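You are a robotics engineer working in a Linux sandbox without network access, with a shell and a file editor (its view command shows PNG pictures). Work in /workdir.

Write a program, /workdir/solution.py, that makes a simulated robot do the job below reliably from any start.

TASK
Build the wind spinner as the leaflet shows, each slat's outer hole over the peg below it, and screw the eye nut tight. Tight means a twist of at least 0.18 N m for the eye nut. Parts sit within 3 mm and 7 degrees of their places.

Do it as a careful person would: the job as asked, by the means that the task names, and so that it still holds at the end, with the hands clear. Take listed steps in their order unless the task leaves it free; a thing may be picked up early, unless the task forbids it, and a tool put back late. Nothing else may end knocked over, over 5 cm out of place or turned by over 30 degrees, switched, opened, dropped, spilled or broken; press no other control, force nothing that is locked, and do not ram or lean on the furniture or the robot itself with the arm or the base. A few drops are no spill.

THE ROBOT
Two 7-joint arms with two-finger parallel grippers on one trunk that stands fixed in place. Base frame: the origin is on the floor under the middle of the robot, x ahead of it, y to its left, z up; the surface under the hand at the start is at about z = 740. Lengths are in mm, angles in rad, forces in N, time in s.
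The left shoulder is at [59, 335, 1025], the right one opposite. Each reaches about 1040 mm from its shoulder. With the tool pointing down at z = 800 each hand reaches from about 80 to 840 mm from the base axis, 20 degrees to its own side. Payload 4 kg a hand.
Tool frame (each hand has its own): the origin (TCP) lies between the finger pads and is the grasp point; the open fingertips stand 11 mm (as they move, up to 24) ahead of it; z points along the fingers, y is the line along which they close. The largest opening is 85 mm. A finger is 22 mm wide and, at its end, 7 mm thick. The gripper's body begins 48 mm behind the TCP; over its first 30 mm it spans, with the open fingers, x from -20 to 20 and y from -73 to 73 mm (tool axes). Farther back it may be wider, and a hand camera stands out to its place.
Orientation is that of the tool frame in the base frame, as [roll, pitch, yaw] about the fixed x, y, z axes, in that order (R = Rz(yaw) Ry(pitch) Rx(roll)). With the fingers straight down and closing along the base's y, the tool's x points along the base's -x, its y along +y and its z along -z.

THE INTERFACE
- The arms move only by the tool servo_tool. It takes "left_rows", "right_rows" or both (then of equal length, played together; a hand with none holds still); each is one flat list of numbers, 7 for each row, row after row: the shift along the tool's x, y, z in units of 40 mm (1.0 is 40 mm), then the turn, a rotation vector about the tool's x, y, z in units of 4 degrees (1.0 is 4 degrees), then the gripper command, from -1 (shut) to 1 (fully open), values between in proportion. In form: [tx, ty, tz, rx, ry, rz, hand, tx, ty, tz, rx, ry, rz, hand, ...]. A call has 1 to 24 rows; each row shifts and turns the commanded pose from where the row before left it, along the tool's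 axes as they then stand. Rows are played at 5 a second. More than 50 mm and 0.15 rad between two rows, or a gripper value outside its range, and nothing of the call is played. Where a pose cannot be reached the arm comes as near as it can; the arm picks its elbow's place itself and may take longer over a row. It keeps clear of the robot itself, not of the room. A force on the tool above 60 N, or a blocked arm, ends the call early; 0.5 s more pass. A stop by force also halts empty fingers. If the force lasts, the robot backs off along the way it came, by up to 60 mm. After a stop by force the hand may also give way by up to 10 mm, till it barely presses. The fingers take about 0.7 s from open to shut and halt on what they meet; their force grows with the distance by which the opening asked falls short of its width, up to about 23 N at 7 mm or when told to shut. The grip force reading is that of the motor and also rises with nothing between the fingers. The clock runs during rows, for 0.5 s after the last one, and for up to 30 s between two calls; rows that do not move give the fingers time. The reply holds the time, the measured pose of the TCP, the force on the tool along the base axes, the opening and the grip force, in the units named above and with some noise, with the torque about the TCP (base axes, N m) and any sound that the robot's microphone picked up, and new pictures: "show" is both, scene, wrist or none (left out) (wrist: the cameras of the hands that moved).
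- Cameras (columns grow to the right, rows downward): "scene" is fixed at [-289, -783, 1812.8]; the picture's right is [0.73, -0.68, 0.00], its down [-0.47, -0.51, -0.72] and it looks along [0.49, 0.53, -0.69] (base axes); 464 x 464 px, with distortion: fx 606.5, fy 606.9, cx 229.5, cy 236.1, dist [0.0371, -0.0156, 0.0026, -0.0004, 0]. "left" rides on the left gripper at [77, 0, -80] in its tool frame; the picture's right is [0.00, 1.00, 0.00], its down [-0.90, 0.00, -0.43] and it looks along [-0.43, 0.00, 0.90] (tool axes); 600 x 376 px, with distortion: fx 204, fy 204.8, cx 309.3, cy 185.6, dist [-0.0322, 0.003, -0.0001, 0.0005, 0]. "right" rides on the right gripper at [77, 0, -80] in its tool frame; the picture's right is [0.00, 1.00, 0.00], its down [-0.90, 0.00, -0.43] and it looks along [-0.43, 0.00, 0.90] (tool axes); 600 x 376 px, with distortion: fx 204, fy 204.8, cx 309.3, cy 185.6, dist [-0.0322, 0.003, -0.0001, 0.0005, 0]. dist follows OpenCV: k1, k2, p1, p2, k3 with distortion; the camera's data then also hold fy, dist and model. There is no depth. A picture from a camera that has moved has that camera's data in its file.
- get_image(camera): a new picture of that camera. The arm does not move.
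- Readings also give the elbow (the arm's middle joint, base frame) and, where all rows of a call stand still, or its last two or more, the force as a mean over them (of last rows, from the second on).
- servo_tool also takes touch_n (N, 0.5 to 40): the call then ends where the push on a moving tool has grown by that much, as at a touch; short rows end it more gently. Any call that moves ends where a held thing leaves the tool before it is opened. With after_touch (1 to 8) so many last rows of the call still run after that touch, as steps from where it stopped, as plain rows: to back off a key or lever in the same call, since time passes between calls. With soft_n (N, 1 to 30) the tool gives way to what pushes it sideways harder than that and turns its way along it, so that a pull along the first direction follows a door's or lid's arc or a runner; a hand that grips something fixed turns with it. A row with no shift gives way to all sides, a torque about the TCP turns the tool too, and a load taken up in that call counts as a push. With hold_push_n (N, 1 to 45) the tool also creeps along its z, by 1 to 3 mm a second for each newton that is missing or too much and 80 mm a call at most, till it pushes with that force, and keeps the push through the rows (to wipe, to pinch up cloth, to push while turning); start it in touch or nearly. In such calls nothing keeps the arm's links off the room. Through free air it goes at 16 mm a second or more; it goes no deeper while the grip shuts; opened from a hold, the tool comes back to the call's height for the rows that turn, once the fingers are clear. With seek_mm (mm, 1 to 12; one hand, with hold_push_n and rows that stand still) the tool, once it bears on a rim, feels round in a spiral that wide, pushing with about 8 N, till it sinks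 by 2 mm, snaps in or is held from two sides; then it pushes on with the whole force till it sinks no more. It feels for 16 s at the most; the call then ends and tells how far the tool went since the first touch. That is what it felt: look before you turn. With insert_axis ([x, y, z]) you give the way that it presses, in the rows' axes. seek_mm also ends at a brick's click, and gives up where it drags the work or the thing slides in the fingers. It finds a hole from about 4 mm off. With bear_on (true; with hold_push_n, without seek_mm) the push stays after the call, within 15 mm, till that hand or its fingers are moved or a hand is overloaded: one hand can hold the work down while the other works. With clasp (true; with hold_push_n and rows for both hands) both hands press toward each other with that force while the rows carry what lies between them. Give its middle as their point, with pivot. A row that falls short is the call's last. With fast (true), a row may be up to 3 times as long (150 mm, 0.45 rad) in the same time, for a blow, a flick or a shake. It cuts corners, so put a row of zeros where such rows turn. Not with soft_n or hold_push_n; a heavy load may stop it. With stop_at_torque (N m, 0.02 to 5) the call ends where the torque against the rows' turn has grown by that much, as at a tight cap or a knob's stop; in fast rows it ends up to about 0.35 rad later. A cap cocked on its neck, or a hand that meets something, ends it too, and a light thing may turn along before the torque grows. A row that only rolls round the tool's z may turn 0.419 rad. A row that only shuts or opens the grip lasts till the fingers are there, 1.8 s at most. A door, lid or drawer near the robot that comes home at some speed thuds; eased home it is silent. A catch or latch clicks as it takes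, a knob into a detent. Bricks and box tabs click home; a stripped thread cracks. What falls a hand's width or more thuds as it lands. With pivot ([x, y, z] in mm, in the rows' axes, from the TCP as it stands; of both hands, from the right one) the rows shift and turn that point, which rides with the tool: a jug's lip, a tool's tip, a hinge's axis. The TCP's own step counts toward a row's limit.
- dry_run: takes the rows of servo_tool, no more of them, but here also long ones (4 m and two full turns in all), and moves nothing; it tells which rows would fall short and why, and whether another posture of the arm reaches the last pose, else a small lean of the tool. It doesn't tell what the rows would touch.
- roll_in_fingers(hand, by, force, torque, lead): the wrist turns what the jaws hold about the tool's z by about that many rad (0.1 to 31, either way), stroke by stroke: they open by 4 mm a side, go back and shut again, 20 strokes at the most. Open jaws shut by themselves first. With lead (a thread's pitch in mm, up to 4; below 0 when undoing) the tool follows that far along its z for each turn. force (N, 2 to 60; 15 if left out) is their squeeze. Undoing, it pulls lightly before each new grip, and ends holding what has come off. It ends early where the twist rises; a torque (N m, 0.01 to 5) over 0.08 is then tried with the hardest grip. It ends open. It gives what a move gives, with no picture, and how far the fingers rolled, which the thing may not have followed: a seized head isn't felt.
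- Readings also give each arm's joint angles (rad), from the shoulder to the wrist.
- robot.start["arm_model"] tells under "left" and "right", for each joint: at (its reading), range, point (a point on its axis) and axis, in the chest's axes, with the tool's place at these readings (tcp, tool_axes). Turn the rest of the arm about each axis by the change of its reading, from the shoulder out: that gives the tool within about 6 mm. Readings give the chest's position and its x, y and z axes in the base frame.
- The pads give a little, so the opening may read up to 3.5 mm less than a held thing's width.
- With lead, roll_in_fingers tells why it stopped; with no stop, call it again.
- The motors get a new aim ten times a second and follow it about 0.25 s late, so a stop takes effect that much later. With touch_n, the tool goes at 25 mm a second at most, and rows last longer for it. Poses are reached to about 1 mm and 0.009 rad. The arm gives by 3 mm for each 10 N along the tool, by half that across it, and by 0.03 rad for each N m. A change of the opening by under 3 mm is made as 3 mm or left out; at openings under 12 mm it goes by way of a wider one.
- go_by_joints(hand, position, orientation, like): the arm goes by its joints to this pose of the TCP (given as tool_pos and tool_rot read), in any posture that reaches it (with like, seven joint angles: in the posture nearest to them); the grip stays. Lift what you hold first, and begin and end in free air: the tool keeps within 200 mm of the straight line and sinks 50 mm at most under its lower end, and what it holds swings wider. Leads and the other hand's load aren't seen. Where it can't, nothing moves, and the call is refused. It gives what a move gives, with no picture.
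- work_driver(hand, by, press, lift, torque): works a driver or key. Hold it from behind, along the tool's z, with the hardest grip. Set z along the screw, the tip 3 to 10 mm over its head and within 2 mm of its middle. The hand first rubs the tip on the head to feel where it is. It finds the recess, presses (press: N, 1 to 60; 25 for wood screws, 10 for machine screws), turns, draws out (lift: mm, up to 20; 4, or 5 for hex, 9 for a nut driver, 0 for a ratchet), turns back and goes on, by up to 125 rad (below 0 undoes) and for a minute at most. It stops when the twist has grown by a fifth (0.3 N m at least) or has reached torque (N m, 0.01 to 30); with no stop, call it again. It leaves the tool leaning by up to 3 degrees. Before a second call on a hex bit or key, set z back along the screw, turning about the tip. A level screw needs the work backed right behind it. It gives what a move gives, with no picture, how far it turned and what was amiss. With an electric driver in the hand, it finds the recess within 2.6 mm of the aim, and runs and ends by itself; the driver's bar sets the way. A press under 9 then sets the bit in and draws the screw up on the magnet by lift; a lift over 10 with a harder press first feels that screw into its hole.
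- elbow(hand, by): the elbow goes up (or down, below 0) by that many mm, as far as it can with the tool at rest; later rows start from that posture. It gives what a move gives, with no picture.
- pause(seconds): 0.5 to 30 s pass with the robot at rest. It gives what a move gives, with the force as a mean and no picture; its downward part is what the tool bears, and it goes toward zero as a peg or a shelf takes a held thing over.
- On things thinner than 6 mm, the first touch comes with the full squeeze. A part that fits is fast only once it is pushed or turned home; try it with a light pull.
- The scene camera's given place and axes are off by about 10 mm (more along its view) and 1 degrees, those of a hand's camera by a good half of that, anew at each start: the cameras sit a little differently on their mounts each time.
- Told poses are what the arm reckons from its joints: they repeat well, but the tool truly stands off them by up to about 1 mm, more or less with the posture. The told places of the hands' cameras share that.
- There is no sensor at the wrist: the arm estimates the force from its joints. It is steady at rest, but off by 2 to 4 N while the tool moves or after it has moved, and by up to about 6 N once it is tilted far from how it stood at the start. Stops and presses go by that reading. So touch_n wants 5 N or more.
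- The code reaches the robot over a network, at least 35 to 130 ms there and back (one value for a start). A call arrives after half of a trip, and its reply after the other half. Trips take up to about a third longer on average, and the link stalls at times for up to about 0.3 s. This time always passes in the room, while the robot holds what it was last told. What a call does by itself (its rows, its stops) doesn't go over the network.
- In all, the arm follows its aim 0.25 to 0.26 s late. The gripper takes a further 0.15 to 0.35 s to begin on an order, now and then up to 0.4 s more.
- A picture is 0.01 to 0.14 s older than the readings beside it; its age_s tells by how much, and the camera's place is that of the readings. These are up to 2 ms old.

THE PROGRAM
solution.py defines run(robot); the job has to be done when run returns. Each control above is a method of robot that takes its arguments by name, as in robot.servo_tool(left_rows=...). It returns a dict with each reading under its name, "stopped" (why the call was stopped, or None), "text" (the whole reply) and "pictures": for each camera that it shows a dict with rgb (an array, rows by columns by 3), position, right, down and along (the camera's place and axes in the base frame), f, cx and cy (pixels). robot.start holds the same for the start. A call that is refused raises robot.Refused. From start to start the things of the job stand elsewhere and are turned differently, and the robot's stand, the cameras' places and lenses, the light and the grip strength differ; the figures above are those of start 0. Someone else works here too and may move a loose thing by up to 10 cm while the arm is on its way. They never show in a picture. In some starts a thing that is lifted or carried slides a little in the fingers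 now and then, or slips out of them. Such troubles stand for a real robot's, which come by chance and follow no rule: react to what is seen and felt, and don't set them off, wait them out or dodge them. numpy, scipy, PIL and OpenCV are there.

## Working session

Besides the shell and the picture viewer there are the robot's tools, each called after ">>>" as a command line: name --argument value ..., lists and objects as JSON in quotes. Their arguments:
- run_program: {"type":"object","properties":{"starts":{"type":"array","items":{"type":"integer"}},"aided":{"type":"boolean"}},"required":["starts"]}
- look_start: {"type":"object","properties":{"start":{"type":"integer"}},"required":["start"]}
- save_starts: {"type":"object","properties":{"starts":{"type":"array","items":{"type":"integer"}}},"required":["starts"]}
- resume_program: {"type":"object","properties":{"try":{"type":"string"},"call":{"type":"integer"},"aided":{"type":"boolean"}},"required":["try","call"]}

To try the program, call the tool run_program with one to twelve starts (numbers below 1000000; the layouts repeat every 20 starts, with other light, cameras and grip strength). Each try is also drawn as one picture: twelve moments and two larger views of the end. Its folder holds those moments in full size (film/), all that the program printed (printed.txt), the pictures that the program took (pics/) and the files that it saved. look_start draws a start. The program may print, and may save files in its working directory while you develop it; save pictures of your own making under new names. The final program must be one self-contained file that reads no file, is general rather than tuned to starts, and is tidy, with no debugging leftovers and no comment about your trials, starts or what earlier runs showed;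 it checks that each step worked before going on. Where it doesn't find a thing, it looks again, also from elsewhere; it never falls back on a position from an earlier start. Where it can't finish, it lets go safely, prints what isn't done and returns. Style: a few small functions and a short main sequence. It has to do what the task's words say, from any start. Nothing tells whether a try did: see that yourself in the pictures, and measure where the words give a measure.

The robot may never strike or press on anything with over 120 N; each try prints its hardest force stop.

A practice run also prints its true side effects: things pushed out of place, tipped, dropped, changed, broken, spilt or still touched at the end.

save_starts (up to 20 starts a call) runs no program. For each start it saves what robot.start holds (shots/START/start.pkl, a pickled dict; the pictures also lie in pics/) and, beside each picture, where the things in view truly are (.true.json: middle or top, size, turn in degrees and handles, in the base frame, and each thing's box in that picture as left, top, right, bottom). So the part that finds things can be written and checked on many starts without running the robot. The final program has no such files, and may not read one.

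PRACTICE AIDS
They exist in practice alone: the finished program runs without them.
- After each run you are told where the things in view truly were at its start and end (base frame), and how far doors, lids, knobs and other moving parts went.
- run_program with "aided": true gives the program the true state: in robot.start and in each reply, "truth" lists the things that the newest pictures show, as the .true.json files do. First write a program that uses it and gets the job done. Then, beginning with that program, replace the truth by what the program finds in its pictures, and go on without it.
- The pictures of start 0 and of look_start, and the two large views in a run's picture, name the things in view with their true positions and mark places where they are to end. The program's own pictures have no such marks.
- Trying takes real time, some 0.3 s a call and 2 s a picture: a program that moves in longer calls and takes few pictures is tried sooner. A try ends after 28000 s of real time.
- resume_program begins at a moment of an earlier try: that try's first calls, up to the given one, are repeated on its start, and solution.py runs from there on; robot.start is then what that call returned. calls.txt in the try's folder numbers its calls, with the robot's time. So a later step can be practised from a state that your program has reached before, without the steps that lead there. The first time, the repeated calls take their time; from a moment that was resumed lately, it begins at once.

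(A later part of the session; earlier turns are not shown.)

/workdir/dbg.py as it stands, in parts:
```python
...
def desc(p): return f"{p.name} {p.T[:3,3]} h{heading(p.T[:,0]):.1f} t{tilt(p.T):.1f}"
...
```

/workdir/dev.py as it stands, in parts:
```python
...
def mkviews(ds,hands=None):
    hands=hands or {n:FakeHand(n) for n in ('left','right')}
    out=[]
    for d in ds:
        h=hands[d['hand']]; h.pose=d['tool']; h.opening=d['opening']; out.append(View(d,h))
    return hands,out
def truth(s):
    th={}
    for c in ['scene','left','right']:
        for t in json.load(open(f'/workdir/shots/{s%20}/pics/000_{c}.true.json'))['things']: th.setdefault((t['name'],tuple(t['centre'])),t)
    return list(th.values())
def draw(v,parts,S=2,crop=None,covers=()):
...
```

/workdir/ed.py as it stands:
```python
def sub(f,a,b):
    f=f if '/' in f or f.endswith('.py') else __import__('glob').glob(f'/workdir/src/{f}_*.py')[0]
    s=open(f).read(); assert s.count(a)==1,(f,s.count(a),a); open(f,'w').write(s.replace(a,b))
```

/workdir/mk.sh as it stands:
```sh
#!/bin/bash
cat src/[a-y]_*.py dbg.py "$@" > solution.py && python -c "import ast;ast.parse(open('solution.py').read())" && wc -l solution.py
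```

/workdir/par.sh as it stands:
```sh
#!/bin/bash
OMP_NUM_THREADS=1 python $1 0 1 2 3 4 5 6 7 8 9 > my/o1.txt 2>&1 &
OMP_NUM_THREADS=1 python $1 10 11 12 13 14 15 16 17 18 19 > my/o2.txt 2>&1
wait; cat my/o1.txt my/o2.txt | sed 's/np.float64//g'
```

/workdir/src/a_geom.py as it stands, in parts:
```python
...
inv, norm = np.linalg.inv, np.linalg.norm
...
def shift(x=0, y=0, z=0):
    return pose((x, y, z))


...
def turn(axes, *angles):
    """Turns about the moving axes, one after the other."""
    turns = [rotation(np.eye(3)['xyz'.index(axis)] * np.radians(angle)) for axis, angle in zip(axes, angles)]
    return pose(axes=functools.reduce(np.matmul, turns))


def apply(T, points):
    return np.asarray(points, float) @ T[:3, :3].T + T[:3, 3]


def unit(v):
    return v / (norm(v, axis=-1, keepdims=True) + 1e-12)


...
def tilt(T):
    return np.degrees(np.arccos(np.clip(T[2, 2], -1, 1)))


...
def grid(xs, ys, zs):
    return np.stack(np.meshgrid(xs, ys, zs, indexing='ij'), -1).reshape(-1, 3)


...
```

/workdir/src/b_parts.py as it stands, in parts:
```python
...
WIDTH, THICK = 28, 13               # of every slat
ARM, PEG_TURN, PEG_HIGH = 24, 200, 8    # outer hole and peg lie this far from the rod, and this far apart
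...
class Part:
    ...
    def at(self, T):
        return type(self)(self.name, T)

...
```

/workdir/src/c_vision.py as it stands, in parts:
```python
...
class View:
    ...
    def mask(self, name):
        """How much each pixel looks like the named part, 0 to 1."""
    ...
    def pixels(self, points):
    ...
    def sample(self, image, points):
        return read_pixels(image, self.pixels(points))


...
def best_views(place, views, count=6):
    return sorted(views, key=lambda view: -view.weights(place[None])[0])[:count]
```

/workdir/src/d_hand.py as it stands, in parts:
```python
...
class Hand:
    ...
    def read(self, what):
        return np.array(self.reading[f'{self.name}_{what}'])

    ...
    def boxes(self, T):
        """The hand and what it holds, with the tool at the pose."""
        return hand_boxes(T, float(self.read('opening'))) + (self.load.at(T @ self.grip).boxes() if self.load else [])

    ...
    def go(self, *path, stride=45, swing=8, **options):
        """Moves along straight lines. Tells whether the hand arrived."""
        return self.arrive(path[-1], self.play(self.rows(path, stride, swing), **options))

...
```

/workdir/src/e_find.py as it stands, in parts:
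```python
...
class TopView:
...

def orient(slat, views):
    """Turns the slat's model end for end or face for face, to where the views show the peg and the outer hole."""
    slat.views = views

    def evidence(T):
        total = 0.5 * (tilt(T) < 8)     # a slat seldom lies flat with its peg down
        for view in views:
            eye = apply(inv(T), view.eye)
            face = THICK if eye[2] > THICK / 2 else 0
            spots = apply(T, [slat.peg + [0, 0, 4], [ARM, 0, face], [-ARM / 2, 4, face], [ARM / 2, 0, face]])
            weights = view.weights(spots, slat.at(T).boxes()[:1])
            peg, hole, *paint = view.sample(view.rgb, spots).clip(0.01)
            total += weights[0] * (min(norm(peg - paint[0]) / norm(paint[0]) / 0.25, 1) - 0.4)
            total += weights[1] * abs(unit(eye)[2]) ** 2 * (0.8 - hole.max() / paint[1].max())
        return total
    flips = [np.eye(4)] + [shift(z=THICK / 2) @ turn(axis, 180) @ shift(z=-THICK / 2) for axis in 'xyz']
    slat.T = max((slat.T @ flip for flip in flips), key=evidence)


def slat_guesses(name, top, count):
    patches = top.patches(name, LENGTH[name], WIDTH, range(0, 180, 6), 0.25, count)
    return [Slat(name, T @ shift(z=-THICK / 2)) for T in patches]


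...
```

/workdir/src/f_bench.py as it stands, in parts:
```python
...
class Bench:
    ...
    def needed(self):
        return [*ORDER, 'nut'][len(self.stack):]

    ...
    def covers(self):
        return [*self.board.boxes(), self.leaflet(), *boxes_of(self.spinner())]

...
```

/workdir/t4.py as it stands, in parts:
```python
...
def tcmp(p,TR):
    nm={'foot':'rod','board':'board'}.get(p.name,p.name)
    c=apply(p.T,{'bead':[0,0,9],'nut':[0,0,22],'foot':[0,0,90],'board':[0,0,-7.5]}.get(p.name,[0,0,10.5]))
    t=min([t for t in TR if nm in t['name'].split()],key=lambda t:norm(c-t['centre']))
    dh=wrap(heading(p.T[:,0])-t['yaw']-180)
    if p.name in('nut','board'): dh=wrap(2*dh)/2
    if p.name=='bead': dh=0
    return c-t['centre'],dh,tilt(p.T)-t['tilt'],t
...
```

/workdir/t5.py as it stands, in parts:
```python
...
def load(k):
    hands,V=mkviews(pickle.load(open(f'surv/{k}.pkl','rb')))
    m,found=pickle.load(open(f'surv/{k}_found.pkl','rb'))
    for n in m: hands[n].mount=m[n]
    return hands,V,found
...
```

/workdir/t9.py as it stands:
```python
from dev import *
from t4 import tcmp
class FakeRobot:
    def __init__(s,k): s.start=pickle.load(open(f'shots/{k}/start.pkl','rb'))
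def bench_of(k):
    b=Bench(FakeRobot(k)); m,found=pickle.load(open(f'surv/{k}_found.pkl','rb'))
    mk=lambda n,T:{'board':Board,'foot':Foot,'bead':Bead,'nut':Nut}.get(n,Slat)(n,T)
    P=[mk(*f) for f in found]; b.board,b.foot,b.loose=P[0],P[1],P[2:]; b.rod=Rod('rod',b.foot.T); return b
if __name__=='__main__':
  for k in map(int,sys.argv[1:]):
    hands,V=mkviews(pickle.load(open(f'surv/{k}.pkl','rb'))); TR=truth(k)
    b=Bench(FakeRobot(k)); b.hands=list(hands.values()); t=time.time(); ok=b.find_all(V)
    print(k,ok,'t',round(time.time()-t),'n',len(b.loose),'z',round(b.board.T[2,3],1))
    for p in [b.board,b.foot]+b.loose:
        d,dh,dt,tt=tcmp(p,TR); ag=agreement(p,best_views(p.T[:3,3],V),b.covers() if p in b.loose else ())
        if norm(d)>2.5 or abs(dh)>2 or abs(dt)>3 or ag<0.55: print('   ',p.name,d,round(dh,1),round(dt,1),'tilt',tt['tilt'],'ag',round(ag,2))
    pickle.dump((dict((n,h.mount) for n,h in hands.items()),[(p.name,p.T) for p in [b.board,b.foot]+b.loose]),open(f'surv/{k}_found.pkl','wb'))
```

```bash
cd /workdir; cut -c1-200 runs/029_start0/printed.txt | head -50; tail -42 runs/029_start0/trace.txt | cut -c1-210
```

```text
[399 864s r1] == step 11 nut
[399 864s r2]   pick nut [ 465.67 -199.27  754.33] h-134.1 t0.0 right lean 0 w6.4 op22.4 r9.9
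[409 880s r24]   picked True hover fix [ 0.52  0.04 -0.13 -0.05 -0.04 -0.12] r p[ 465.4 -199.3  990.5] F[-4.2  1.7 -1.4] M[-0.28 -0.7  -0.05] op6.8 gf22.4 
[413 886s r31]    look 1 inhand [ 0.71  0.31 -0.26 -0.04 -0.32 -0.  ] ag 1.0
[415 888s r33]    look 2 inhand [-0.07  0.13 -0.36 -0.   -0.23 -0.  ] ag 1.0
[415 888s r33]    follow True rod moved [0.82 0.13] rod-top [ 0. -0.] turn 0.0
[417 891s r42]     touch 0.5 r p[392.2 -31.8 974.3] F[-3.2  0.6  1.7] M[-0.18 -0.52 -0.08] op6.8 gf22.9 stopped in row 6 (right hand): the force on the tool changed by as much as was asked; the comman
[420 895s r57]     touch 4.1 r p[387.3 -35.2 970.7] F[-2.3  0.2  2. ] M[-0.11 -0.24  0.02] op6.8 gf22.4 stopped in row 7 (right hand): the force on the tool changed by as much as was asked; the comman
[420 895s r57]    on rod; probe [0. 0.] r p[387.3 -35.2 970.7] F[-2.3  0.2  2. ] M[-0.11 -0.24  0.02] op6.8 gf22.4 stopped in row 7 (right hand): the force on the tool changed by as much as was asked;
[423 901s r108]    twist 170 3 0.3 -> 170 0.04 r p[387.  -34.6 970. ] F[-3.1  2.3  1. ] M[-0.3  -0.56  0.02] op6.8 gf23.1 
[427 906s r117]    see nut [-0.34 -0.08  6.11  0.84 -0.51  7.55] 0.84
[427 906s r117]    inspect True NOT STACKED
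[428 911s r119] == step 11 nut
[437 924s r181]    twist 180 8 0.3 -> 180 -0.11 r p[387.9 -35.2 970.8] F[-2.4  1.8 -0.3] M[-0.26 -0.46 -0.11] op6.8 gf22.7 
[438 926s r186]       borne 0.02
[443 939s r251]    twist 180 10 0.3 -> 180 0.02 r p[387.6 -34.5 967.2] F[-2.5 -0.6  0.1] M[-0.03 -0.39 -0.01] op6.8 gf22.1 
[444 941s r255]       borne 0.08
[449 955s r325]    twist 180 12 0.3 -> 180 0.0 r p[388.4 -35.3 968.1] F[-1.8  0.1  0.5] M[-0.11 -0.33 -0.03] op6.8 gf22.7 
[450 956s r332]       borne 0.03
[455 971s r387]    twist 180 14 0.3 -> 180 0.06 r p[387.7 -34.4 964.8] F[-0.8 -0.1 -0.3] M[-0.1  -0.34  0.05] op6.8 gf22.9 
[456 972s r393]       borne 0.03
[461 986s r454]    twist 180 16 0.3 -> 180 0.03 r p[388.6 -35.4 964.4] F[-1.3  0.8  0.4] M[-0.13 -0.45 -0.05] op6.8 gf23.1 
[462 988s r460]       borne 0.05
[467 1002s r521]    twist 180 18 0.3 -> 180 0.11 r p[388.1 -34.7 963.9] F[-0.4  0.8  1.9] M[-0.31 -0.44  0.1 ] op6.8 gf22.5 
[468 1003s r526]       borne -0.03
[473 1017s r592]    twist 180 20 0.3 -> 180 0.0 r p[388.  -34.4 963.4] F[-0.7  0.8  1.7] M[-0.38 -0.56 -0.05] op6.8 gf22.7 
[474 1019s r599]       borne 0.0
[479 1033s r676]    twist 180 20 0.3 -> 180 -0.02 r p[388.4 -34.4 962.6] F[-0.3  0.2  0. ] M[-0.18 -0.45 -0.04] op6.8 gf22.8 
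[480 1034s r684]       borne 0.0
[485 1048s r770]    twist 180 20 0.3 -> 180 0.03 r p[387.8 -34.1 962.2] F[-1.5 -0.1 -0.6] M[-0.26 -0.48 -0.03] op6.8 gf23.2 
[486 1050s r776]       borne 0.01
[491 1066s r897]    twist 180 20 0.3 -> 180 0.13 r p[388.1 -34.4 961.7] F[-0.5  0.2  1.4] M[-0.1  -0.36  0.07] op6.8 gf22.2 
[492 1068s r906]       borne 0.07
[497 1083s r1004]    twist 180 20 0.3 -> 180 0.15 r p[388.3 -34.  961.2] F[-1.1  3.   1.5] M[-0.66 -0.53  0.04] op6.8 gf23.3 
[498 1084s r1006]       borne 0.11
[501 1091s r1014]   stopped: servo_tool stopped in row 4 (right hand): the force on the tool passed its limit at 60 N (the readings are from after the stop); the commanded pose is now the measured one
Traceback (most recent call last):
  File "solution.py", line 1663, in run
    try: _run(Counted(robot))
         ~~~~^^^^^^^^^^^^^^^^
  File "solution.py", line 1668, in _run
    while b.needed(): next_step(b)
                      ~~~~~~~~~^^^
  File "solution.py", line 1612, in g
    r=f(*a,**k)
  File "solution.py", line 1523, in next_step
    return screw_tight(bench, part)
  File "solution.py", line 1500, in screw_tight
    screw_down(way.hand, nut, way.grasp, seat)
    ~~~~~~~~~~^^^^^^^^^^^^^^^^^^^^^^^^^^^^^^^^
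471 1011.1 servo r n4  p[387.  -33.7 963.7] r[179.6   0.  134.6] F[-6.  -1.8 27.6] M[-0.44 -0.33  0.08] op6.8 gf22.7 q[ 0.81  0.39  0.1   1.65 -0.04  1.1   1.66] 
   not arrived: miss [ -0.02  -0.46 -15.28  -0.27   0.27   0.03]
472 1016.5 servo r n24 {'stop_at_torque': 0.3} p[388.3 -34.5 963.3] r[-179.8    0.   -45.5] F[-3.4 -2.2 29.7] M[-0.63 -0.24  0.  ] op6.8 gf22.7 q[ 1.33  0.49  0.9   1.67 -0.41  1.18 -1.13] 
   not arrived: miss [ -1.32   0.34 -14.88  -0.14   0.15   0.11]
473 1017.2 servo r n1  p[388.  -34.4 963.4] r[-179.8    0.   -45.6] F[-0.7  0.8  1.7] M[-0.38 -0.56 -0.05] op6.8 gf22.7 q[ 1.33  0.49  0.89  1.67 -0.41  1.18 -1.13] 
474 1018.6 servo r n1  p[388.  -34.4 963.4] r[-179.8   -0.1  -45.6] F[-2.4  1.4  1.5] M[-0.26 -0.48  0.  ] op46.5 gf0.1 q[ 1.33  0.49  0.89  1.67 -0.41  1.18 -1.13] 
475 1023.9 servo r n24  p[386.4 -34.  968.2] r[179.8   0.1 134.6] F[-3.5  0.3 -0.2] M[-0.15 -0.56  0.05] op46.5 gf0.1 q[ 0.85  0.38  0.16  1.65 -0.07  1.12  1.68] 
476 1025.3 servo r n1  p[386.8 -33.6 968.2] r[179.8   0.1 134.6] F[-2.3  1.6  0.2] M[-0.12 -0.66  0.04] op6.8 gf23.1 q[ 0.85  0.38  0.16  1.65 -0.07  1.12  1.68] 
477 1026.6 servo r n4  p[387.1 -33.4 963. ] r[179.6   0.  134.5] F[-6.  -1.7 29.1] M[-0.42 -0.25  0.04] op6.8 gf22.6 q[ 0.84  0.39  0.15  1.66 -0.07  1.1   1.68] 
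   not arrived: miss [ -0.12  -0.76 -15.14  -0.26   0.27   0.03]
478 1032.3 servo r n24 {'stop_at_torque': 0.3} p[388.5 -34.4 962.5] r[-179.7    0.   -45.7] F[-3.8 -2.1 27.8] M[-0.44 -0.28 -0.02] op6.8 gf22.9 q[ 1.34  0.49  0.92  1.67 -0.42  1.18 -1.12] 
   not arrived: miss [ -1.52   0.24 -14.64  -0.22   0.23   0.23]
479 1033.1 servo r n1  p[388.4 -34.4 962.6] r[-179.9    0.   -45.8] F[-0.3  0.2  0. ] M[-0.18 -0.45 -0.04] op6.8 gf22.8 q[ 1.35  0.5   0.94  1.67 -0.43  1.19 -1.11] 
480 1034.4 servo r n1  p[388.1 -34.2 962.6] r[-179.9   -0.1  -45.8] F[-2.9  1.7 -0.3] M[-0.25 -0.59 -0.02] op46.5 gf0.1 q[ 1.35  0.5   0.94  1.67 -0.43  1.19 -1.11] 
481 1039.8 servo r n24  p[386.7 -34.  967.8] r[179.9   0.2 134.3] F[-4.3  0.5 -0.2] M[-0.12 -0.79  0.1 ] op46.5 gf0.0 q[ 0.87  0.38  0.19  1.65 -0.07  1.12  1.68] 
482 1041.1 servo r n1  p[387.  -33.6 967.8] r[179.9   0.2 134.2] F[-2.4  1.8 -0.1] M[-0.12 -0.75  0.1 ] op6.8 gf23.0 q[ 0.87  0.38  0.19  1.64 -0.07  1.12  1.68] 
483 1042.5 servo r n4  p[387.4 -33.6 962.6] r[179.7   0.1 134.2] F[-5.3 -1.7 28.7] M[-0.46 -0.16  0.06] op6.8 gf22.5 q[ 0.86  0.39  0.18  1.66 -0.07  1.1   1.68] 
   not arrived: miss [ -0.42  -0.56 -15.24  -0.1    0.27   0.09]
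484 1047.8 servo r n24 {'stop_at_torque': 0.3} p[388.1 -34.1 962.1] r[-179.6    0.   -45.6] F[-4.7 -2.5 27.2] M[-0.5  -0.26  0.03] op6.8 gf23.0 q[ 1.37  0.51  0.97  1.68 -0.45  1.19 -1.09] 
   not arrived: miss [ -1.12  -0.06 -14.74  -0.26   0.27  -0.11]
485 1048.5 servo r n1  p[387.8 -34.1 962.2] r[-179.8   -0.1  -45.5] F[-1.5 -0.1 -0.6] M[-0.26 -0.48 -0.03] op6.8 gf23.2 q[ 1.37  0.51  0.97  1.67 -0.45  1.19 -1.09] 
486 1049.9 servo r n1  p[387.4 -33.6 962.3] r[-179.8   -0.1  -45.5] F[-2.5 -0.4 -1.4] M[-0.03 -0.41  0.02] op46.5 gf0.0 q[ 1.37  0.51  0.97  1.67 -0.45  1.19 -1.09] 
487 1055.2 servo r n24  p[386.4 -34.3 967.8] r[179.6   0.1 134.7] F[-1.8  1.6 -1.9] M[-0.3  -0.31 -0.05] op46.5 gf0.2 q[ 0.87  0.38  0.19  1.65 -0.08  1.11  1.69] 
488 1056.8 servo r n1  p[386.9 -33.6 967.6] r[179.8   0.1 134.3] F[ 1.2  2.3 -1.1] M[-0.17 -0.15 -0.06] op6.8 gf23.0 q[ 0.87  0.38  0.19  1.65 -0.08  1.11  1.69] 
489 1058.1 servo r n4  p[387.5 -33.2 962.2] r[179.6   0.1 134.3] F[-3.3 -1.8 24.8] M[-0.46  0.06 -0.05] op6.8 gf23.0 q[ 0.89  0.39  0.22  1.66 -0.09  1.1   1.7 ] 
   not arrived: miss [ -0.52  -0.96 -15.34  -0.18   0.35   0.09]
490 1065.7 servo r n24 {'stop_at_torque': 0.3} p[388.4 -34.4 961.6] r[-179.7    0.   -45.8] F[-3.4 -3.1 29.3] M[-0.43 -0.16  0.13] op6.8 gf22.8 q[ 1.38  0.52  0.99  1.67 -0.46  1.2  -1.08] 
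   not arrived: miss [ -1.42   0.24 -14.74  -0.22   0.23   0.17]
491 1066.4 servo r n1  p[388.1 -34.4 961.7] r[-179.8   -0.1  -45.7] F[-0.5  0.2  1.4] M[-0.1  -0.36  0.07] op6.8 gf22.2 q[ 1.39  0.53  1.01  1.67 -0.47  1.2  -1.07] 
492 1067.7 servo r n1  p[388.1 -34.2 961.7] r[-179.5    0.   -45.7] F[-2.3 -0.2  0.1] M[-0.09 -0.41  0.06] op46.5 gf0.1 q[ 1.4   0.52  1.01  1.68 -0.47  1.2  -1.07] 
493 1073.1 servo r n24  p[386.3 -34.3 966.8] r[179.6  -0.1 134.5] F[-3.7  1.4  1.2] M[-0.23 -0.69 -0.03] op46.5 gf0.0 q[ 0.89  0.38  0.23  1.66 -0.1   1.11  1.71] 
494 1074.6 servo r n1  p[386.8 -33.6 967.1] r[179.6  -0.1 134.5] F[-2.3  2.4  1.5] M[-0.11 -0.73 -0.05] op6.8 gf23.2 q[ 0.9   0.38  0.23  1.65 -0.1   1.11  1.71] 
495 1076.0 servo r n4  p[387.3 -33.1 961.6] r[179.6  -0.1 134.5] F[-6.6 -2.7 28.6] M[-0.28 -0.36 -0.01] op6.8 gf22.9 q[ 0.89  0.39  0.22  1.66 -0.1   1.1   1.71] 
   not arrived: miss [ -0.32  -1.06 -15.24  -0.39   0.23  -0.31]
496 1082.1 servo r n24 {'stop_at_torque': 0.3} p[388.5 -34.1 961.1] r[-179.7    0.   -45.6] F[-4.6  0.4 29.6] M[-0.91 -0.36  0.15] op6.8 gf22.6 q[ 1.41  0.54  1.04  1.68 -0.49  1.21 -1.04] 
   not arrived: miss [ -1.52  -0.06 -14.74  -0.22   0.23  -0.17]
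497 1082.8 servo r n1  p[388.3 -34.  961.2] r[-179.8   -0.1  -45.7] F[-1.1  3.   1.5] M[-0.66 -0.53  0.04] op6.8 gf23.3 q[ 1.41  0.54  1.04  1.68 -0.49  1.21 -1.05] 
498 1084.0 servo r n1  p[387.4 -33.6 961.2] r[-179.5   -0.1  -45.6] F[-2.2  2.4  0.4] M[-0.43 -0.47  0.04] op46.5 gf0.1 q[ 1.41  0.53  1.04  1.68 -0.49  1.2  -1.05] 
499 1089.4 servo r n24  p[386.  -33.8 966.6] r[179.9   0.2 134.5] F[-1.7  0.7 -0.6] M[-0.15 -0.35  0.07] op46.5 gf0.0 q[ 0.92  0.39  0.25  1.65 -0.1   1.11  1.71] 
500 1090.8 servo r n1  p[386.4 -33.3 966.8] r[179.7   0.2 134.5] F[0.6 2.2 0.3] M[-0.11 -0.27  0.05] op6.8 gf22.9 q[ 0.92  0.38  0.25  1.65 -0.1   1.11  1.71] 
501 1092.3 servo r n4  p[387.1 -32.8 961.5] r[179.9   0.  134.4] F[-2.1  1.2  1.8] M[-0.14 -0.41  0.03] op6.8 gf22.6 q[ 0.93  0.39  0.27  1.66 -0.12  1.1   1.72] stopped in row 4 (right hand): the force on the 
   not arrived: miss [ -0.12  -1.36 -15.64  -0.06   0.07   0.03]
```

```bash
cd /workdir; python - <<'EOF'
from ed import sub
sub('h',"hand.go(pressed, stride=5)","hand.go(pressed, stride=2)")
sub('h',"TIGHT = 0.28 ","TIGHT = 0.3 ")
EOF
./par.sh t9.py; ./par.sh t10.py | cut -c1-250
```

```text
0 True t 11 n 12 z 754.6
1 True t 11 n 12 z 754.2
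2 True t 11 n 12 z 753.6
3 True t 11 n 12 z 754.1
4 True t 16 n 12 z 754.3
5 True t 12 n 12 z 753.6
6 True t 13 n 12 z 754.2
7 True t 14 n 12 z 754.2
8 True t 17 n 12 z 754.4
9 True t 14 n 12 z 754.4
10 True t 11 n 12 z 753.8
    nut [-0.41  1.07 -2.37] -2.0 0.4 tilt 107 ag 0.68
11 True t 13 n 12 z 754.2
12 True t 11 n 12 z 754.3
    nut [-0.42  0.06 -1.01] -2.5 -2.4 tilt 107 ag 0.65
13 True t 16 n 12 z 754.3
14 True t 12 n 12 z 753.9
15 True t 11 n 12 z 754.5
    nut [-1.04  0.52 -1.71] -2.2 -0.1 tilt 132 ag 0.79
16 True t 13 n 12 z 754.5
    yellow [-3.49 -4.6  -7.81] -179.6 109.2 tilt 36 ag 0.93
    blue [-0.23  0.82 -2.85] -0.1 -0.4 tilt 18 ag 0.98
17 True t 13 n 12 z 754.0
    nut [-0.99  0.21 -0.44] 3.6 0.8 tilt 107 ag 0.72
18 True t 15 n 12 z 754.2
    nut [-0.22  1.65 -2.53] -1.9 -0.4 tilt 107 ag 0.72
19 True t 16 n 12 z 754.6
0: bR30 gL30 yL30 
      early <nut t104 l r5.4 w24 tip[-0. -8.  4.] z[-0.  -0.9  0.3] sp16 -> w6 tip[ 0.  0. 23.] z[-0.  0. -1.] to [ 468. -200.] r5.4> oL30 rL30 rR20 oR20 yR20 gR30 bL20 bL0 nR0  t 5
1: bR30 gR30 yR30 oL30 rR30 rL30 oR20 yL0 gL0 
      <blue t0 l r8.4 w80 tip[0. 0. 2.] z[ 0.  0. -1.] sp5 to [435. 209.] r4.0> bL0 bL0 
      <nut t104 l r6.0 w24 tip[-0. -8.  4.] z[-0.  -0.9  0.3] sp16 -> w6 tip[ 0.  0. 23.] z[-0.  0. -1.] to [ 435. -231.] r5.5> nR0  t 5
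2: 
      <blue t0 r r8.2 w80 tip[0. 0. 2.] z[ 0.  0. -1.] sp5 to [ 485. -148.] r3.1> bR30 gR30 yL30 oL30 rR30 rL30 oR30 yR20 gL0 
      <blue t157 l r5.4 w80 tip[ 0.  3. 10.] z[0.  0.6 0.8] sp5 -> w28 tip[20. -0.  8.] z[ 0.5 -0.  -0.9] to [ 445. -228.] r5.3> bR0 bL0 
      <nut t104 l r6.0 w24 tip[-0. -8.  4.] z[-0.  -0.9  0.3] sp16 -> w6 tip[ 0.  0. 23.] z[-0.  0. -1.] to [ 445. -228.] r5.5> nR0  t 6
3: bL30 gL30 
      <yellow t0 l r9.6 w28 tip[0. 0. 2.] z[ 0.  0. -1.] sp16 to [425. 352.] r5.4> yL30 oL30 
      <red t0 l r8.3 w28 tip[70. -0.  8.] z[ 0.5 -0.  -0.9] sp16 to [385. 352.] r5.0> rL20 rL30 oL20 yR20 gL0 bL0 bL0 
      <nut t132 r r5.4 w24 tip[-0. -8.  4.] z[-0.  -0.9  0.3] sp16 -> w6 tip[ 0.  0. 23.] z[-0.  0. -1.] to [465. 272.] r4.9> nL0  t 9
4: bL30 
      early <nut t107 l r5.7 w24 tip[-0. -8.  4.] z[-0.  -0.9  0.3] sp16 -> w6 tip[ 0.  0. 23.] z[-0.  0. -1.] to [ 436. -231.] r5.5> gL30 yL30 oL30 rR20 rL20 oR20 yR20 gR20 bR0 bL0 nR0  t 4
5: bR30 gR30(6) 
      early <nut t106 l r5.7 w24 tip[-0. -8. -1.] z[-0.  -1.  -0.3] sp16 -> w6 tip[ 0.  0. 28.] z[ 0.4 -0.  -0.9] to [ 446. -200.] r5.3> yR30 oR30 rL20 rR30 oL30 
      <yellow t0 l r6.1 w6 tip[-23.  -8.  16.] z[ 0.  0. -1.] sp16 to [446. 200.] r5.4> yL0 gL0 bL0 bL0 nR0  t 5
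6: bR30 gR30 yR30 oR30 
      early <nut t105 r r5.8 w24 tip[-0. -8. -1.] z[-0.  -1.  -0.3] sp16 -> w6 tip[ 0.  0. 23.] z[ 0.  0. -1.] to [566. 201.] r5.4> rR20 rL30 oL20(10) yL0 gL0 
      <blue t0 l r8.4 w28 tip[20.  0.  6.] z[ 0.   0.2 -1. ] sp16 to [446. 201.] r5.4> bL0 bL0 nL0  t 5
7: bR30 gR30 yL30(10) oL30 rL30 rR30 
      <orange t0 r r8.2 w28 tip[20.  0.  6.] z[ 0.  0. -1.] sp16 to [ 436. -220.] r5.5> oR20 yR0 gL0 bL0 bL0 
      <nut t106 r r6.1 w24 tip[-0. -8.  3.] z[-0. -1. -0.] sp16 -> w6 tip[ 0.  0. 23.] z[-0.  0. -1.] to [436. 220.] r5.4> nL0  t 7
8: bR30 gL30 yR30(10) oL30 
      early <nut t106 l r5.5 w24 tip[-0. -8.  4.] z[-0.  -0.9  0.3] sp16 -> w6 tip[ 0.  0. 23.] z[-0.  0. -1.] to [ 507. -211.] r5.4> rL20 rR30 oL30 yL0 gL0 bL0 bL0 nR0  t 4
9: bL30(10) gR30 yR30 oL30 rL30 rR20 oR30 yL0 gL0 bR0 bL0 
      <nut t133 r r5.5 w24 tip[-0. -6.  2.] z[-0.  -0.8  0.6] sp16 -> w6 tip[ 0.  0. 23.] z[-0.  0. -1.] to [445. 200.] r5.4> nL0  t 4
10: bL30 gR30 yR30 oR30 rR30 rL20 
      early <nut t107 l r5.8 w24 tip[-0. -8.  3.] z[-0. -1. -0.] sp16 -> w6 tip[ 0.  0. 23.] z[-0.  0. -1.] to [ 435. -209.] r5.4> oL30 yL0 gL0 
      <blue t0 l r8.6 w80 tip[0. 0. 2.] z[ 0.  0. -1.] sp5 to [435. 231.] r4.1> bL0 bL0 nR0  t 6
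11: bL30 gL30 yL30 oL30 rL20 
      early <nut t104 l r5.9 w24 tip[-0. -8. -1.] z[-0.  -1.  -0.3] sp16 -> w6 tip[ 0.  0. 28.] z[ 0.4 -0.  -0.9] to [ 383. -303.] r5.5> rR30 oR30 yR20 gL0 bR0 bL0 nR0  t 4
12: bL30 
      <green t0 l r8.8 w28 tip[0. 0. 2.] z[-0.  0. -1.] sp16 to [361.  65.] r4.5> gL30 yL30 
      <orange t0 l r8.8 w28 tip[-45.   0.   2.] z[-0.  0. -1.] sp16 to [362. 225.] r5.5> oL30 rL30 rR30(6) oR30 yR0 gR0 bR0 bL0 
      <nut t105 r r6.0 w24 tip[-0. -8.  4.] z[-0.  -0.9  0.3] sp16 -> w6 tip[ 0.  0. 23.] z[-0.  0. -1.] to [403. 264.] r5.0> nL0  t 15
13: bL30 gL30 yL30 
      early <red t0 l r9.6 w28 tip[0. 0. 2.] z[ 0.  0. -1.] sp16 to [426. 301.] r5.6> oL30 rL30 rR30 oR30 yR20 gR30 bR0 bL0 
      <nut t106 l r5.9 w24 tip[-0. -8.  3.] z[-0. -1.  0.] sp16 -> w6 tip[ 0.  0. 23.] z[-0.  0. -1.] to [ 467. -219.] r5.4> nR0  t 7
14: bR30 gL30 yL30 oL30 rL30 rR30 oR30 yR20 gR20 bL0 bL0 
      <nut t106 l r4.8 w24 tip[-0. -6.  2.] z[-0.  -0.8  0.6] sp16 -> w6 tip[ 0.  0. 23.] z[-0.  0. -1.] to [ 436. -229.] r5.5> nR0  t 6
15: bR30 gR30 yL30 oR30 rR30 rL30 oL20 yR0 gL0 bL0 bL0 
      <nut t132 l r5.3 w24 tip[-0. -6.  2.] z[-0.  -0.8  0.6] sp16 -> w6 tip[ 0.  0. 23.] z[-0.  0. -1.] to [ 465. -230.] r5.5> nR0  t 4
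16: bR30 gL30 yR30 oL30 
      early <nut t105 l r5.1 w24 tip[-0. -6.  2.] z[-0.  -0.8  0.6] sp16 -> w6 tip[ 0.  0. 23.] z[-0.  0. -1.] to [ 486. -211.] r5.4> rL20 rR30 oL20 
      <<yellow IMPOSSIBLE>> yellow-FAIL gR0 
      <blue t18 l r9.3 w28 tip[20.  0.  8.] z[ 0.5  0.  -0.9] sp16 to [445. 269.] r5.0> bL20 bL0 nR0  t 5
17: bR30 gR30 yL30 oL30 rL30 rR30 oR20 yR20 gL0 bL0 bL0 
      <nut t108 r r6.2 w24 tip[-0. -8.  4.] z[-0.  -0.9  0.3] sp16 -> w6 tip[ 0.  0. 23.] z[-0.  0. -1.] to [466. 224.] r5.4> nL0  t 4
18: bR30 gL30 yL30 oR30 rL30 rR30 oR30 yR20 gR20 bL0 bL0 
      <nut t107 r r6.3 w24 tip[-0. -8.  4.] z[-0.  -0.9  0.3] sp16 -> w6 tip[ 0.  0. 23.] z[-0.  0. -1.] to [437. 201.] r5.4> nL0  t 4
19: bR30 gR30 yL30 oL30 rR30 rL20 oR30 yR0 
      <green t32 l r9.0 w28 tip[0. 0. 6.] z[ 0.   0.2 -1. ] sp16 to [437. 230.] r5.4> gL0 bL0 bL0 
      <nut t104 r r6.0 w24 tip[-0. -8.  4.] z[-0.  -0.9  0.3] sp16 -> w6 tip[ 0.  0. 23.] z[-0.  0. -1.] to [437. 230.] r5.5> nL0  t 4
```

```bash
cd /workdir; cat > t14.py <<'EOF'
from t9 import *
k=int(sys.argv[1]); name=sys.argv[2]
hands,V=mkviews(pickle.load(open(f'surv/{k}.pkl','rb')))
m,found=pickle.load(open(f'surv/{k}_found.pkl','rb'))
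for n in m: hands[n].mount=m[n]
b=bench_of(k)
p=[p for p in b.loose if p.name==name and tilt(p.T)>5][0]; print(desc(p))
vs=best_views(p.T[:3,3],V); ims=[]
flips = [np.eye(4)] + [shift(z=THICK / 2) @ turn(axis, 180) @ shift(z=-THICK / 2) for axis in 'xyz']
for v in vs:
    c=v.pixels(p.T[None,:3,3])[0].astype(int); x,y=np.clip(c[0]-60,0,480),np.clip(c[1]-60,0,256)
    im=draw(v,[],4)
    for f,col in zip(flips,[(0,0,255),(0,255,0),(255,0,0),(255,255,255)]):
        q=v.pixels(apply(p.T@f,[p.peg+[0,0,4]]))[0]; cv2.circle(im,tuple(((q+.5)*4).astype(int)),3,col,-1)
    ims.append(im[y*4:y*4+480,x*4:x*4+480])
cv2.imwrite('my/z.png',np.vstack([np.hstack(ims[:3]),np.hstack(ims[3:])]))
for f in flips:
    T=p.T@f; row=[]
    for view in vs:
        eye = apply(inv(T), view.eye)
        face = THICK if eye[2] > THICK / 2 else 0
        spots = apply(T, [p.peg + [0, 0, 4], [ARM, 0, face], [-ARM / 2, 4, face], [ARM / 2, 0, face]])
        weights = view.weights(spots, p.at(T).boxes()[:1])
        peg, hole, *paint = view.sample(view.rgb, spots).clip(0.01)
        row.append((weights[0] * (min(norm(peg - paint[0]) / norm(paint[0]) / 0.25, 1) - 0.4), weights[1] * abs(unit(eye)[2]) ** 2 * (0.8 - hole.max() / paint[1].max())))
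    print(round(tilt(T)),np.array(row).T, np.sum(row))
EOF
python t14.py 16 yellow
```

```text
yellow  [633.83 497.39 757.81] head   146.4 tilt  145.2
145 [[ 0.19  0.17  0.02  0.    0.    0.  ]
 [ 0.    0.   -0.   -0.   -0.   -0.  ]] 0.3777641766831046
35 [[ 0.16  0.15  0.01 -0.   -0.    0.  ]
 [ 0.    0.   -0.   -0.   -0.   -0.  ]] 0.3325304973766928
35 [[ 0.    0.16  0.01  0.    0.    0.  ]
 [-0.    0.   -0.   -0.   -0.   -0.  ]] 0.17234715183364924
145 [[ 0.    0.    0.02  0.    0.    0.  ]
 [-0.    0.   -0.   -0.   -0.   -0.  ]] 0.01231690867710291
```

View /workdir/my/z.png

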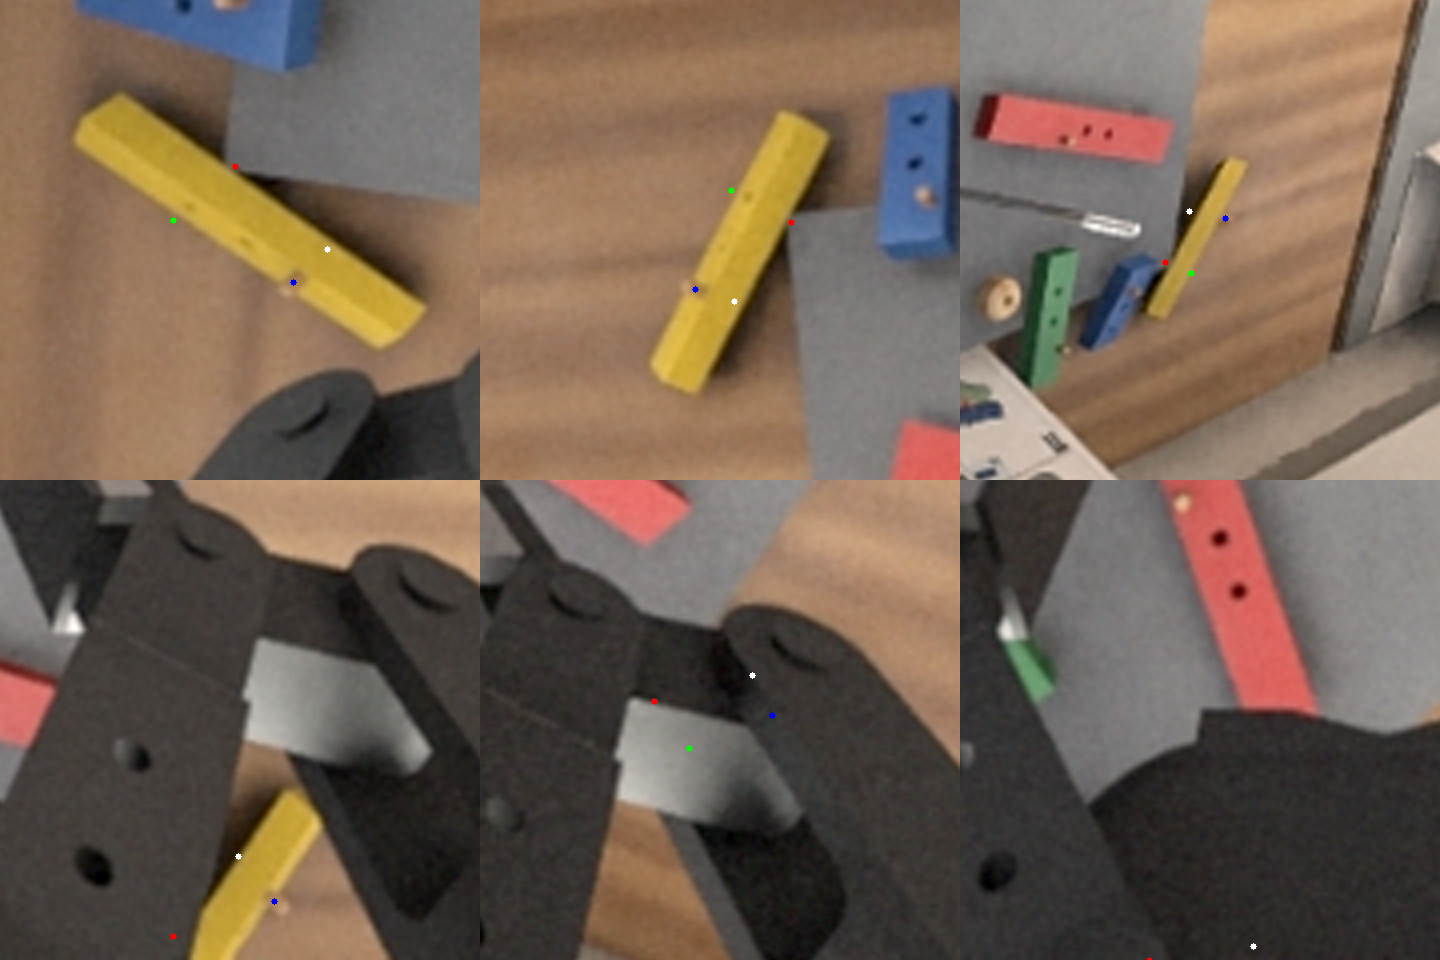

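```bash
cd /workdir; python - <<'EOF'
from ed import sub
sub('e','''            spots = apply(T, [slat.peg + [0, 0, 4], [ARM, 0, face], [-ARM / 2, 4, face], [ARM / 2, 0, face]])
            weights = view.weights(spots, slat.at(T).boxes()[:1])
            peg, hole, *paint = view.sample(view.rgb, spots).clip(0.01)
            total += weights[0] * (min(norm(peg - paint[0]) / norm(paint[0]) / 0.25, 1) - 0.4)
            total += weights[1] * abs(unit(eye)[2]) ** 2 * (0.8 - hole.max() / paint[1].max())
''','''            spots = apply(T, [[ARM, 0, face], [ARM / 2, 0, face], *(slat.peg + grid((0, 8, -8), 0, 5))])
            weights = view.weights(spots, slat.at(T).boxes()[:1])
            hole, paint, peg, *beside = view.sample(view.rgb, spots).clip(0.01)
            total += weights[0] * abs(unit(eye)[2]) ** 2 * (0.8 - hole.max() / paint.max())
            total += weights[2] * (min(*norm(beside - peg, axis=1) / norm(beside, axis=1) / 0.25, 1) - 0.4)
''')
EOF
cat > t15.py <<'EOF'
from t9 import *
import re
src=open('src/e_find.py').read(); i=src.index('def orient'); j=src.index('def slat_guesses')
exec(src[i:j].replace("    slat.T = max(","    slat.ev = np.array([evidence(slat.T @ flip) for flip in flips])\n    slat.T = max("))
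for k in map(int,sys.argv[1:]):
    hands,V=mkviews(pickle.load(open(f'surv/{k}.pkl','rb'))); TR=truth(k)
    m,found=pickle.load(open(f'surv/{k}_found.pkl','rb'))
    for n in m: hands[n].mount=m[n]
    b=bench_of(k); out=[]
    for p in b.loose[:10]:
        orient(p,best_views(p.T[:3,3],V)); d,dh,dt,tt=tcmp(p,TR); e=np.sort(p.ev)
        out.append(f"{e[-1]-e[-2]:.1f}"+('' if abs(dh)<5 and abs(dt)<5 else 'WRONG')+(f'(t{tilt(p.T):.0f} {p.ev})' if tilt(p.T)>3 else ''))
    print(k,*out)
EOF
./par.sh t15.py
```

```text
0 2.9 2.4 1.9 1.6 3.1 2.5 1.0 1.6 2.7 2.5
1 3.4 3.0 2.4 1.9 3.5 3.1 1.9 1.3 2.6 1.5
2 3.1 2.5 2.4 1.9 2.9 0.6(t9 [ 1.02  0.43 -0.09 -0.58]) 1.3 1.3 3.0 0.7(t157 [ 1.04  0.35 -1.05 -0.4 ])
3 3.2 2.4 2.2 2.8 3.0 1.1 1.5 1.7 1.7 0.9
4 2.0(t23 [ 2.43  0.43 -0.21 -0.9 ]) 2.8 2.0 2.1 2.9 0.9(t17 [ 1.37  0.46 -0.11 -0.68]) 1.2 1.1 3.1 2.9
5 2.4 3.2 1.0 2.2 2.8 3.1 1.5 1.3 2.8 1.7
6 1.6 1.8 1.7 1.2 3.4 3.2 1.4 1.1 1.0(t16 [ 1.25  0.21 -0.12 -0.66]) 1.6
7 3.6 3.0 2.7 3.3 3.4 3.3 2.3 1.9 1.7 2.7
8 0.9 2.4 1.6 1.3 3.1 2.6 3.0 1.3 3.2 3.1
9 3.0 2.8 1.5 1.0 2.4 3.2 1.7 1.0 2.1 1.6
10 3.2 2.7 1.5 2.2 3.1 0.8(t15 [ 0.94  0.1  -0.12 -0.24]) 2.9 1.9 2.0 1.0
11 3.3 3.4 1.8 2.0 2.8 3.0 3.2 2.1 2.5 1.5(t15 [ 2.16  0.61 -0.27 -0.82])
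12 3.6 3.4 0.9 0.7 2.5 3.6 1.7 0.8 1.4 0.6(t15 [ 0.66  0.11 -0.07 -0.33])
13 3.3 2.5 2.1 1.8 2.9 3.2 3.2 1.7 1.3 2.0
14 3.3 2.9 1.6 1.7 3.1 3.2 1.4 1.2 2.6 0.9(t11 [ 1.22  0.34 -0.13 -0.49])
15 3.2 2.5 1.9 1.8 2.8 3.3 3.1 1.5 3.2 1.9
16 3.2 3.0 1.0 2.3 3.4 2.1 1.6 0.2WRONG(t145 [ 0.35 -0.16  0.12  0.01]) 1.2 0.5(t18 [ 0.64  0.1  -0.09 -0.29])
17 3.3 2.8 2.3 2.4 3.4 3.0 2.4 1.1 1.9 2.1
18 1.8 2.7 1.6 2.1 2.7 3.2 1.5 1.2 2.1 3.0
19 3.2 2.8 1.5 1.9 3.1 1.3 1.4 0.9 0.5(t32 [ 0.53  0.07 -0.05 -0.28]) 2.1
```

```bash
cd /workdir; python - <<'EOF'
from ed import sub
sub('e','''            total += weights[2] * (min(*norm(beside - peg, axis=1) / norm(beside, axis=1) / 0.25, 1) - 0.4)
''','''            stands_out = min(*norm(beside - peg, axis=1) / norm(beside, axis=1) / 0.25, 1)
            total += weights[2] * (stands_out * (0.5 + view.sample(view.mask('peg'), spots)[2]) - 0.4)
''')
sub('e',"total = 0.5 * (tilt(T) < 8)     # a slat seldom lies flat with its peg down","total = 0.3 * (tilt(T) < 8) + 0.2 * (tilt(T) < 90)      # a slat seldom lies with its peg down, and never flat")
EOF
./par.sh t15.py
```

```text
0 2.6 3.3 2.3 2.3 5.5 4.6 1.3 2.6 4.0 2.7
1 3.2 4.0 3.6 3.0 6.4 5.7 3.0 1.7 4.7 2.0
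2 3.6 3.9 2.9 2.3 5.2 1.3(t9 [ 1.69  0.43 -0.09 -0.41]) 2.1 1.6 4.3 0.6(t157 [ 1.04  0.49 -0.89 -0.4 ])
3 3.5 4.1 3.3 4.6 4.8 1.7 2.1 2.5 2.0 1.2
4 3.0(t23 [ 3.46  0.43 -0.21 -0.81]) 3.3 3.4 2.9 3.7 1.7(t17 [ 2.15  0.46 -0.11 -0.56]) 1.8 1.3 5.1 2.1
5 4.0 5.7 1.5 3.2 5.1 5.6 2.3 1.8 4.6 2.3
6 1.8 2.4 2.3 1.3 5.4 5.4 2.1 1.5 2.0(t16 [ 2.21  0.21 -0.16 -0.48]) 1.9
7 5.6 4.0 4.3 5.8 6.1 5.6 3.2 2.5 2.6 3.7
8 0.6 3.7 2.4 1.3 4.5 4.4 5.2 1.1 4.1 2.3
9 1.9 3.3 2.2 1.5 3.4 5.4 2.0 1.2 2.5 1.2
10 3.3 2.6 2.9 3.5 5.5 1.7(t15 [ 1.82  0.1  -0.16 -0.09]) 5.0 2.9 3.3 1.2
11 2.8 6.0 2.6 2.7 5.0 5.1 5.8 3.1 2.9 3.3(t15 [ 3.88  0.61 -0.28 -0.71])
12 5.2 6.2 1.4 0.7 4.2 6.6 3.0 1.8 2.1 0.8(t15 [ 0.92  0.11 -0.07 -0.15])
13 5.3 2.8 3.7 2.3 5.6 5.7 5.8 2.7 1.6 3.2
14 3.1 4.4 2.3 1.8 4.7 6.0 2.4 1.5 3.8 1.6(t11 [ 1.98  0.34 -0.13 -0.35])
15 5.2 4.4 2.4 2.4 5.3 6.1 5.5 2.5 5.0 2.8
16 4.0 4.3 1.3 4.1 6.2 3.4 1.8 0.0(t35 [ 0.23  0.07  0.28 -0.  ]) 2.0 0.8(t18 [ 0.92  0.1  -0.1  -0.14])
17 2.7 3.9 3.6 3.0 6.2 5.5 4.2 1.3 2.6 3.5
18 1.6 3.7 2.7 3.6 4.9 5.7 1.4 1.8 2.5 3.7
19 1.8 2.6 1.7 3.0 4.2 1.7 1.5 1.4 1.0(t32 [ 1.1   0.07 -0.13 -0.09]) 1.8
```

```bash
cd /workdir; cat > t16.py <<'EOF'
from t9 import *
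for k in map(int,sys.argv[1:]):
    hands,V=mkviews(pickle.load(open(f'surv/{k}.pkl','rb')))
    b=bench_of(k)
    P=np.array([p.T[:3,3] for p in b.loose]); w=sum(v.weights(P,b.covers()[1:]) for v in V)
    print(k,np.sort(w)[:5],P[w.argmin()])
EOF
./par.sh t16.py
```

```text
0 [1.59 2.82 2.88 3.21 3.39] [ 450.16 -448.07  754.6 ]
1 [1.34 2.25 2.87 3.28 3.31] [574.68 384.93 739.21]
2 [1.27 1.9  1.9  2.2  2.44] [613.05 380.02 752.56]
3 [1.1  1.7  1.8  3.02 3.16] [564.9  437.11 739.1 ]
4 [1.64 2.26 2.94 3.6  3.63] [597.82 315.25 752.29]
5 [1.51 1.79 2.1  2.18 2.31] [ 605.64 -329.39  753.56]
6 [1.51 1.61 1.92 2.18 2.32] [ 605.94 -329.61  754.19]
7 [2.18 2.35 2.41 3.38 3.84] [471.11 411.09 754.15]
8 [1.23 1.78 2.57 2.8  3.47] [511.55 442.7  754.36]
9 [1.51 2.09 2.17 2.19 2.32] [ 605.98 -330.2   754.36]
10 [0.64 0.71 2.14 2.34 3.57] [468.52 471.67 754.78]
11 [1.51 2.83 3.19 3.3  3.93] [556.03 374.37 749.16]
12 [0.8  1.38 1.76 1.79 2.5 ] [602.15 438.25 749.69]
13 [2.12 2.21 2.65 3.12 3.18] [236.83  26.5  769.3 ]
14 [1.57 2.24 2.32 3.41 3.58] [560.01 403.73 747.67]
15 [2.31 2.38 2.72 3.19 3.45] [532.97 340.47 754.46]
16 [0.59 0.79 1.38 1.99 2.43] [633.83 497.39 757.81]
17 [2.29 2.41 2.72 3.58 3.64] [562.81 270.35 753.99]
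18 [1.98 2.26 2.93 3.07 3.09] [551.9  295.06 754.17]
19 [0.86 2.13 2.32 2.34 2.47] [611.27 423.91 746.23]
```

```bash
cd /workdir; python - <<'EOF'
from ed import sub
sub('f','''        """Finds everything anew, and looks from further places while something is missing."""''','''        """Finds everything anew, and looks from further places while something is missing or seen only from afar."""''')
sub('f','''            if found and len(self.loose) == len(self.needed()):
''','''            clear = [part for part in self.loose if sum(view.weights(part.T[None, :3, 3]) for view in views) > 1]
            if found and len(clear) == len(self.needed()):
''')
EOF
./mk.sh
```

```text
1667 solution.py
```

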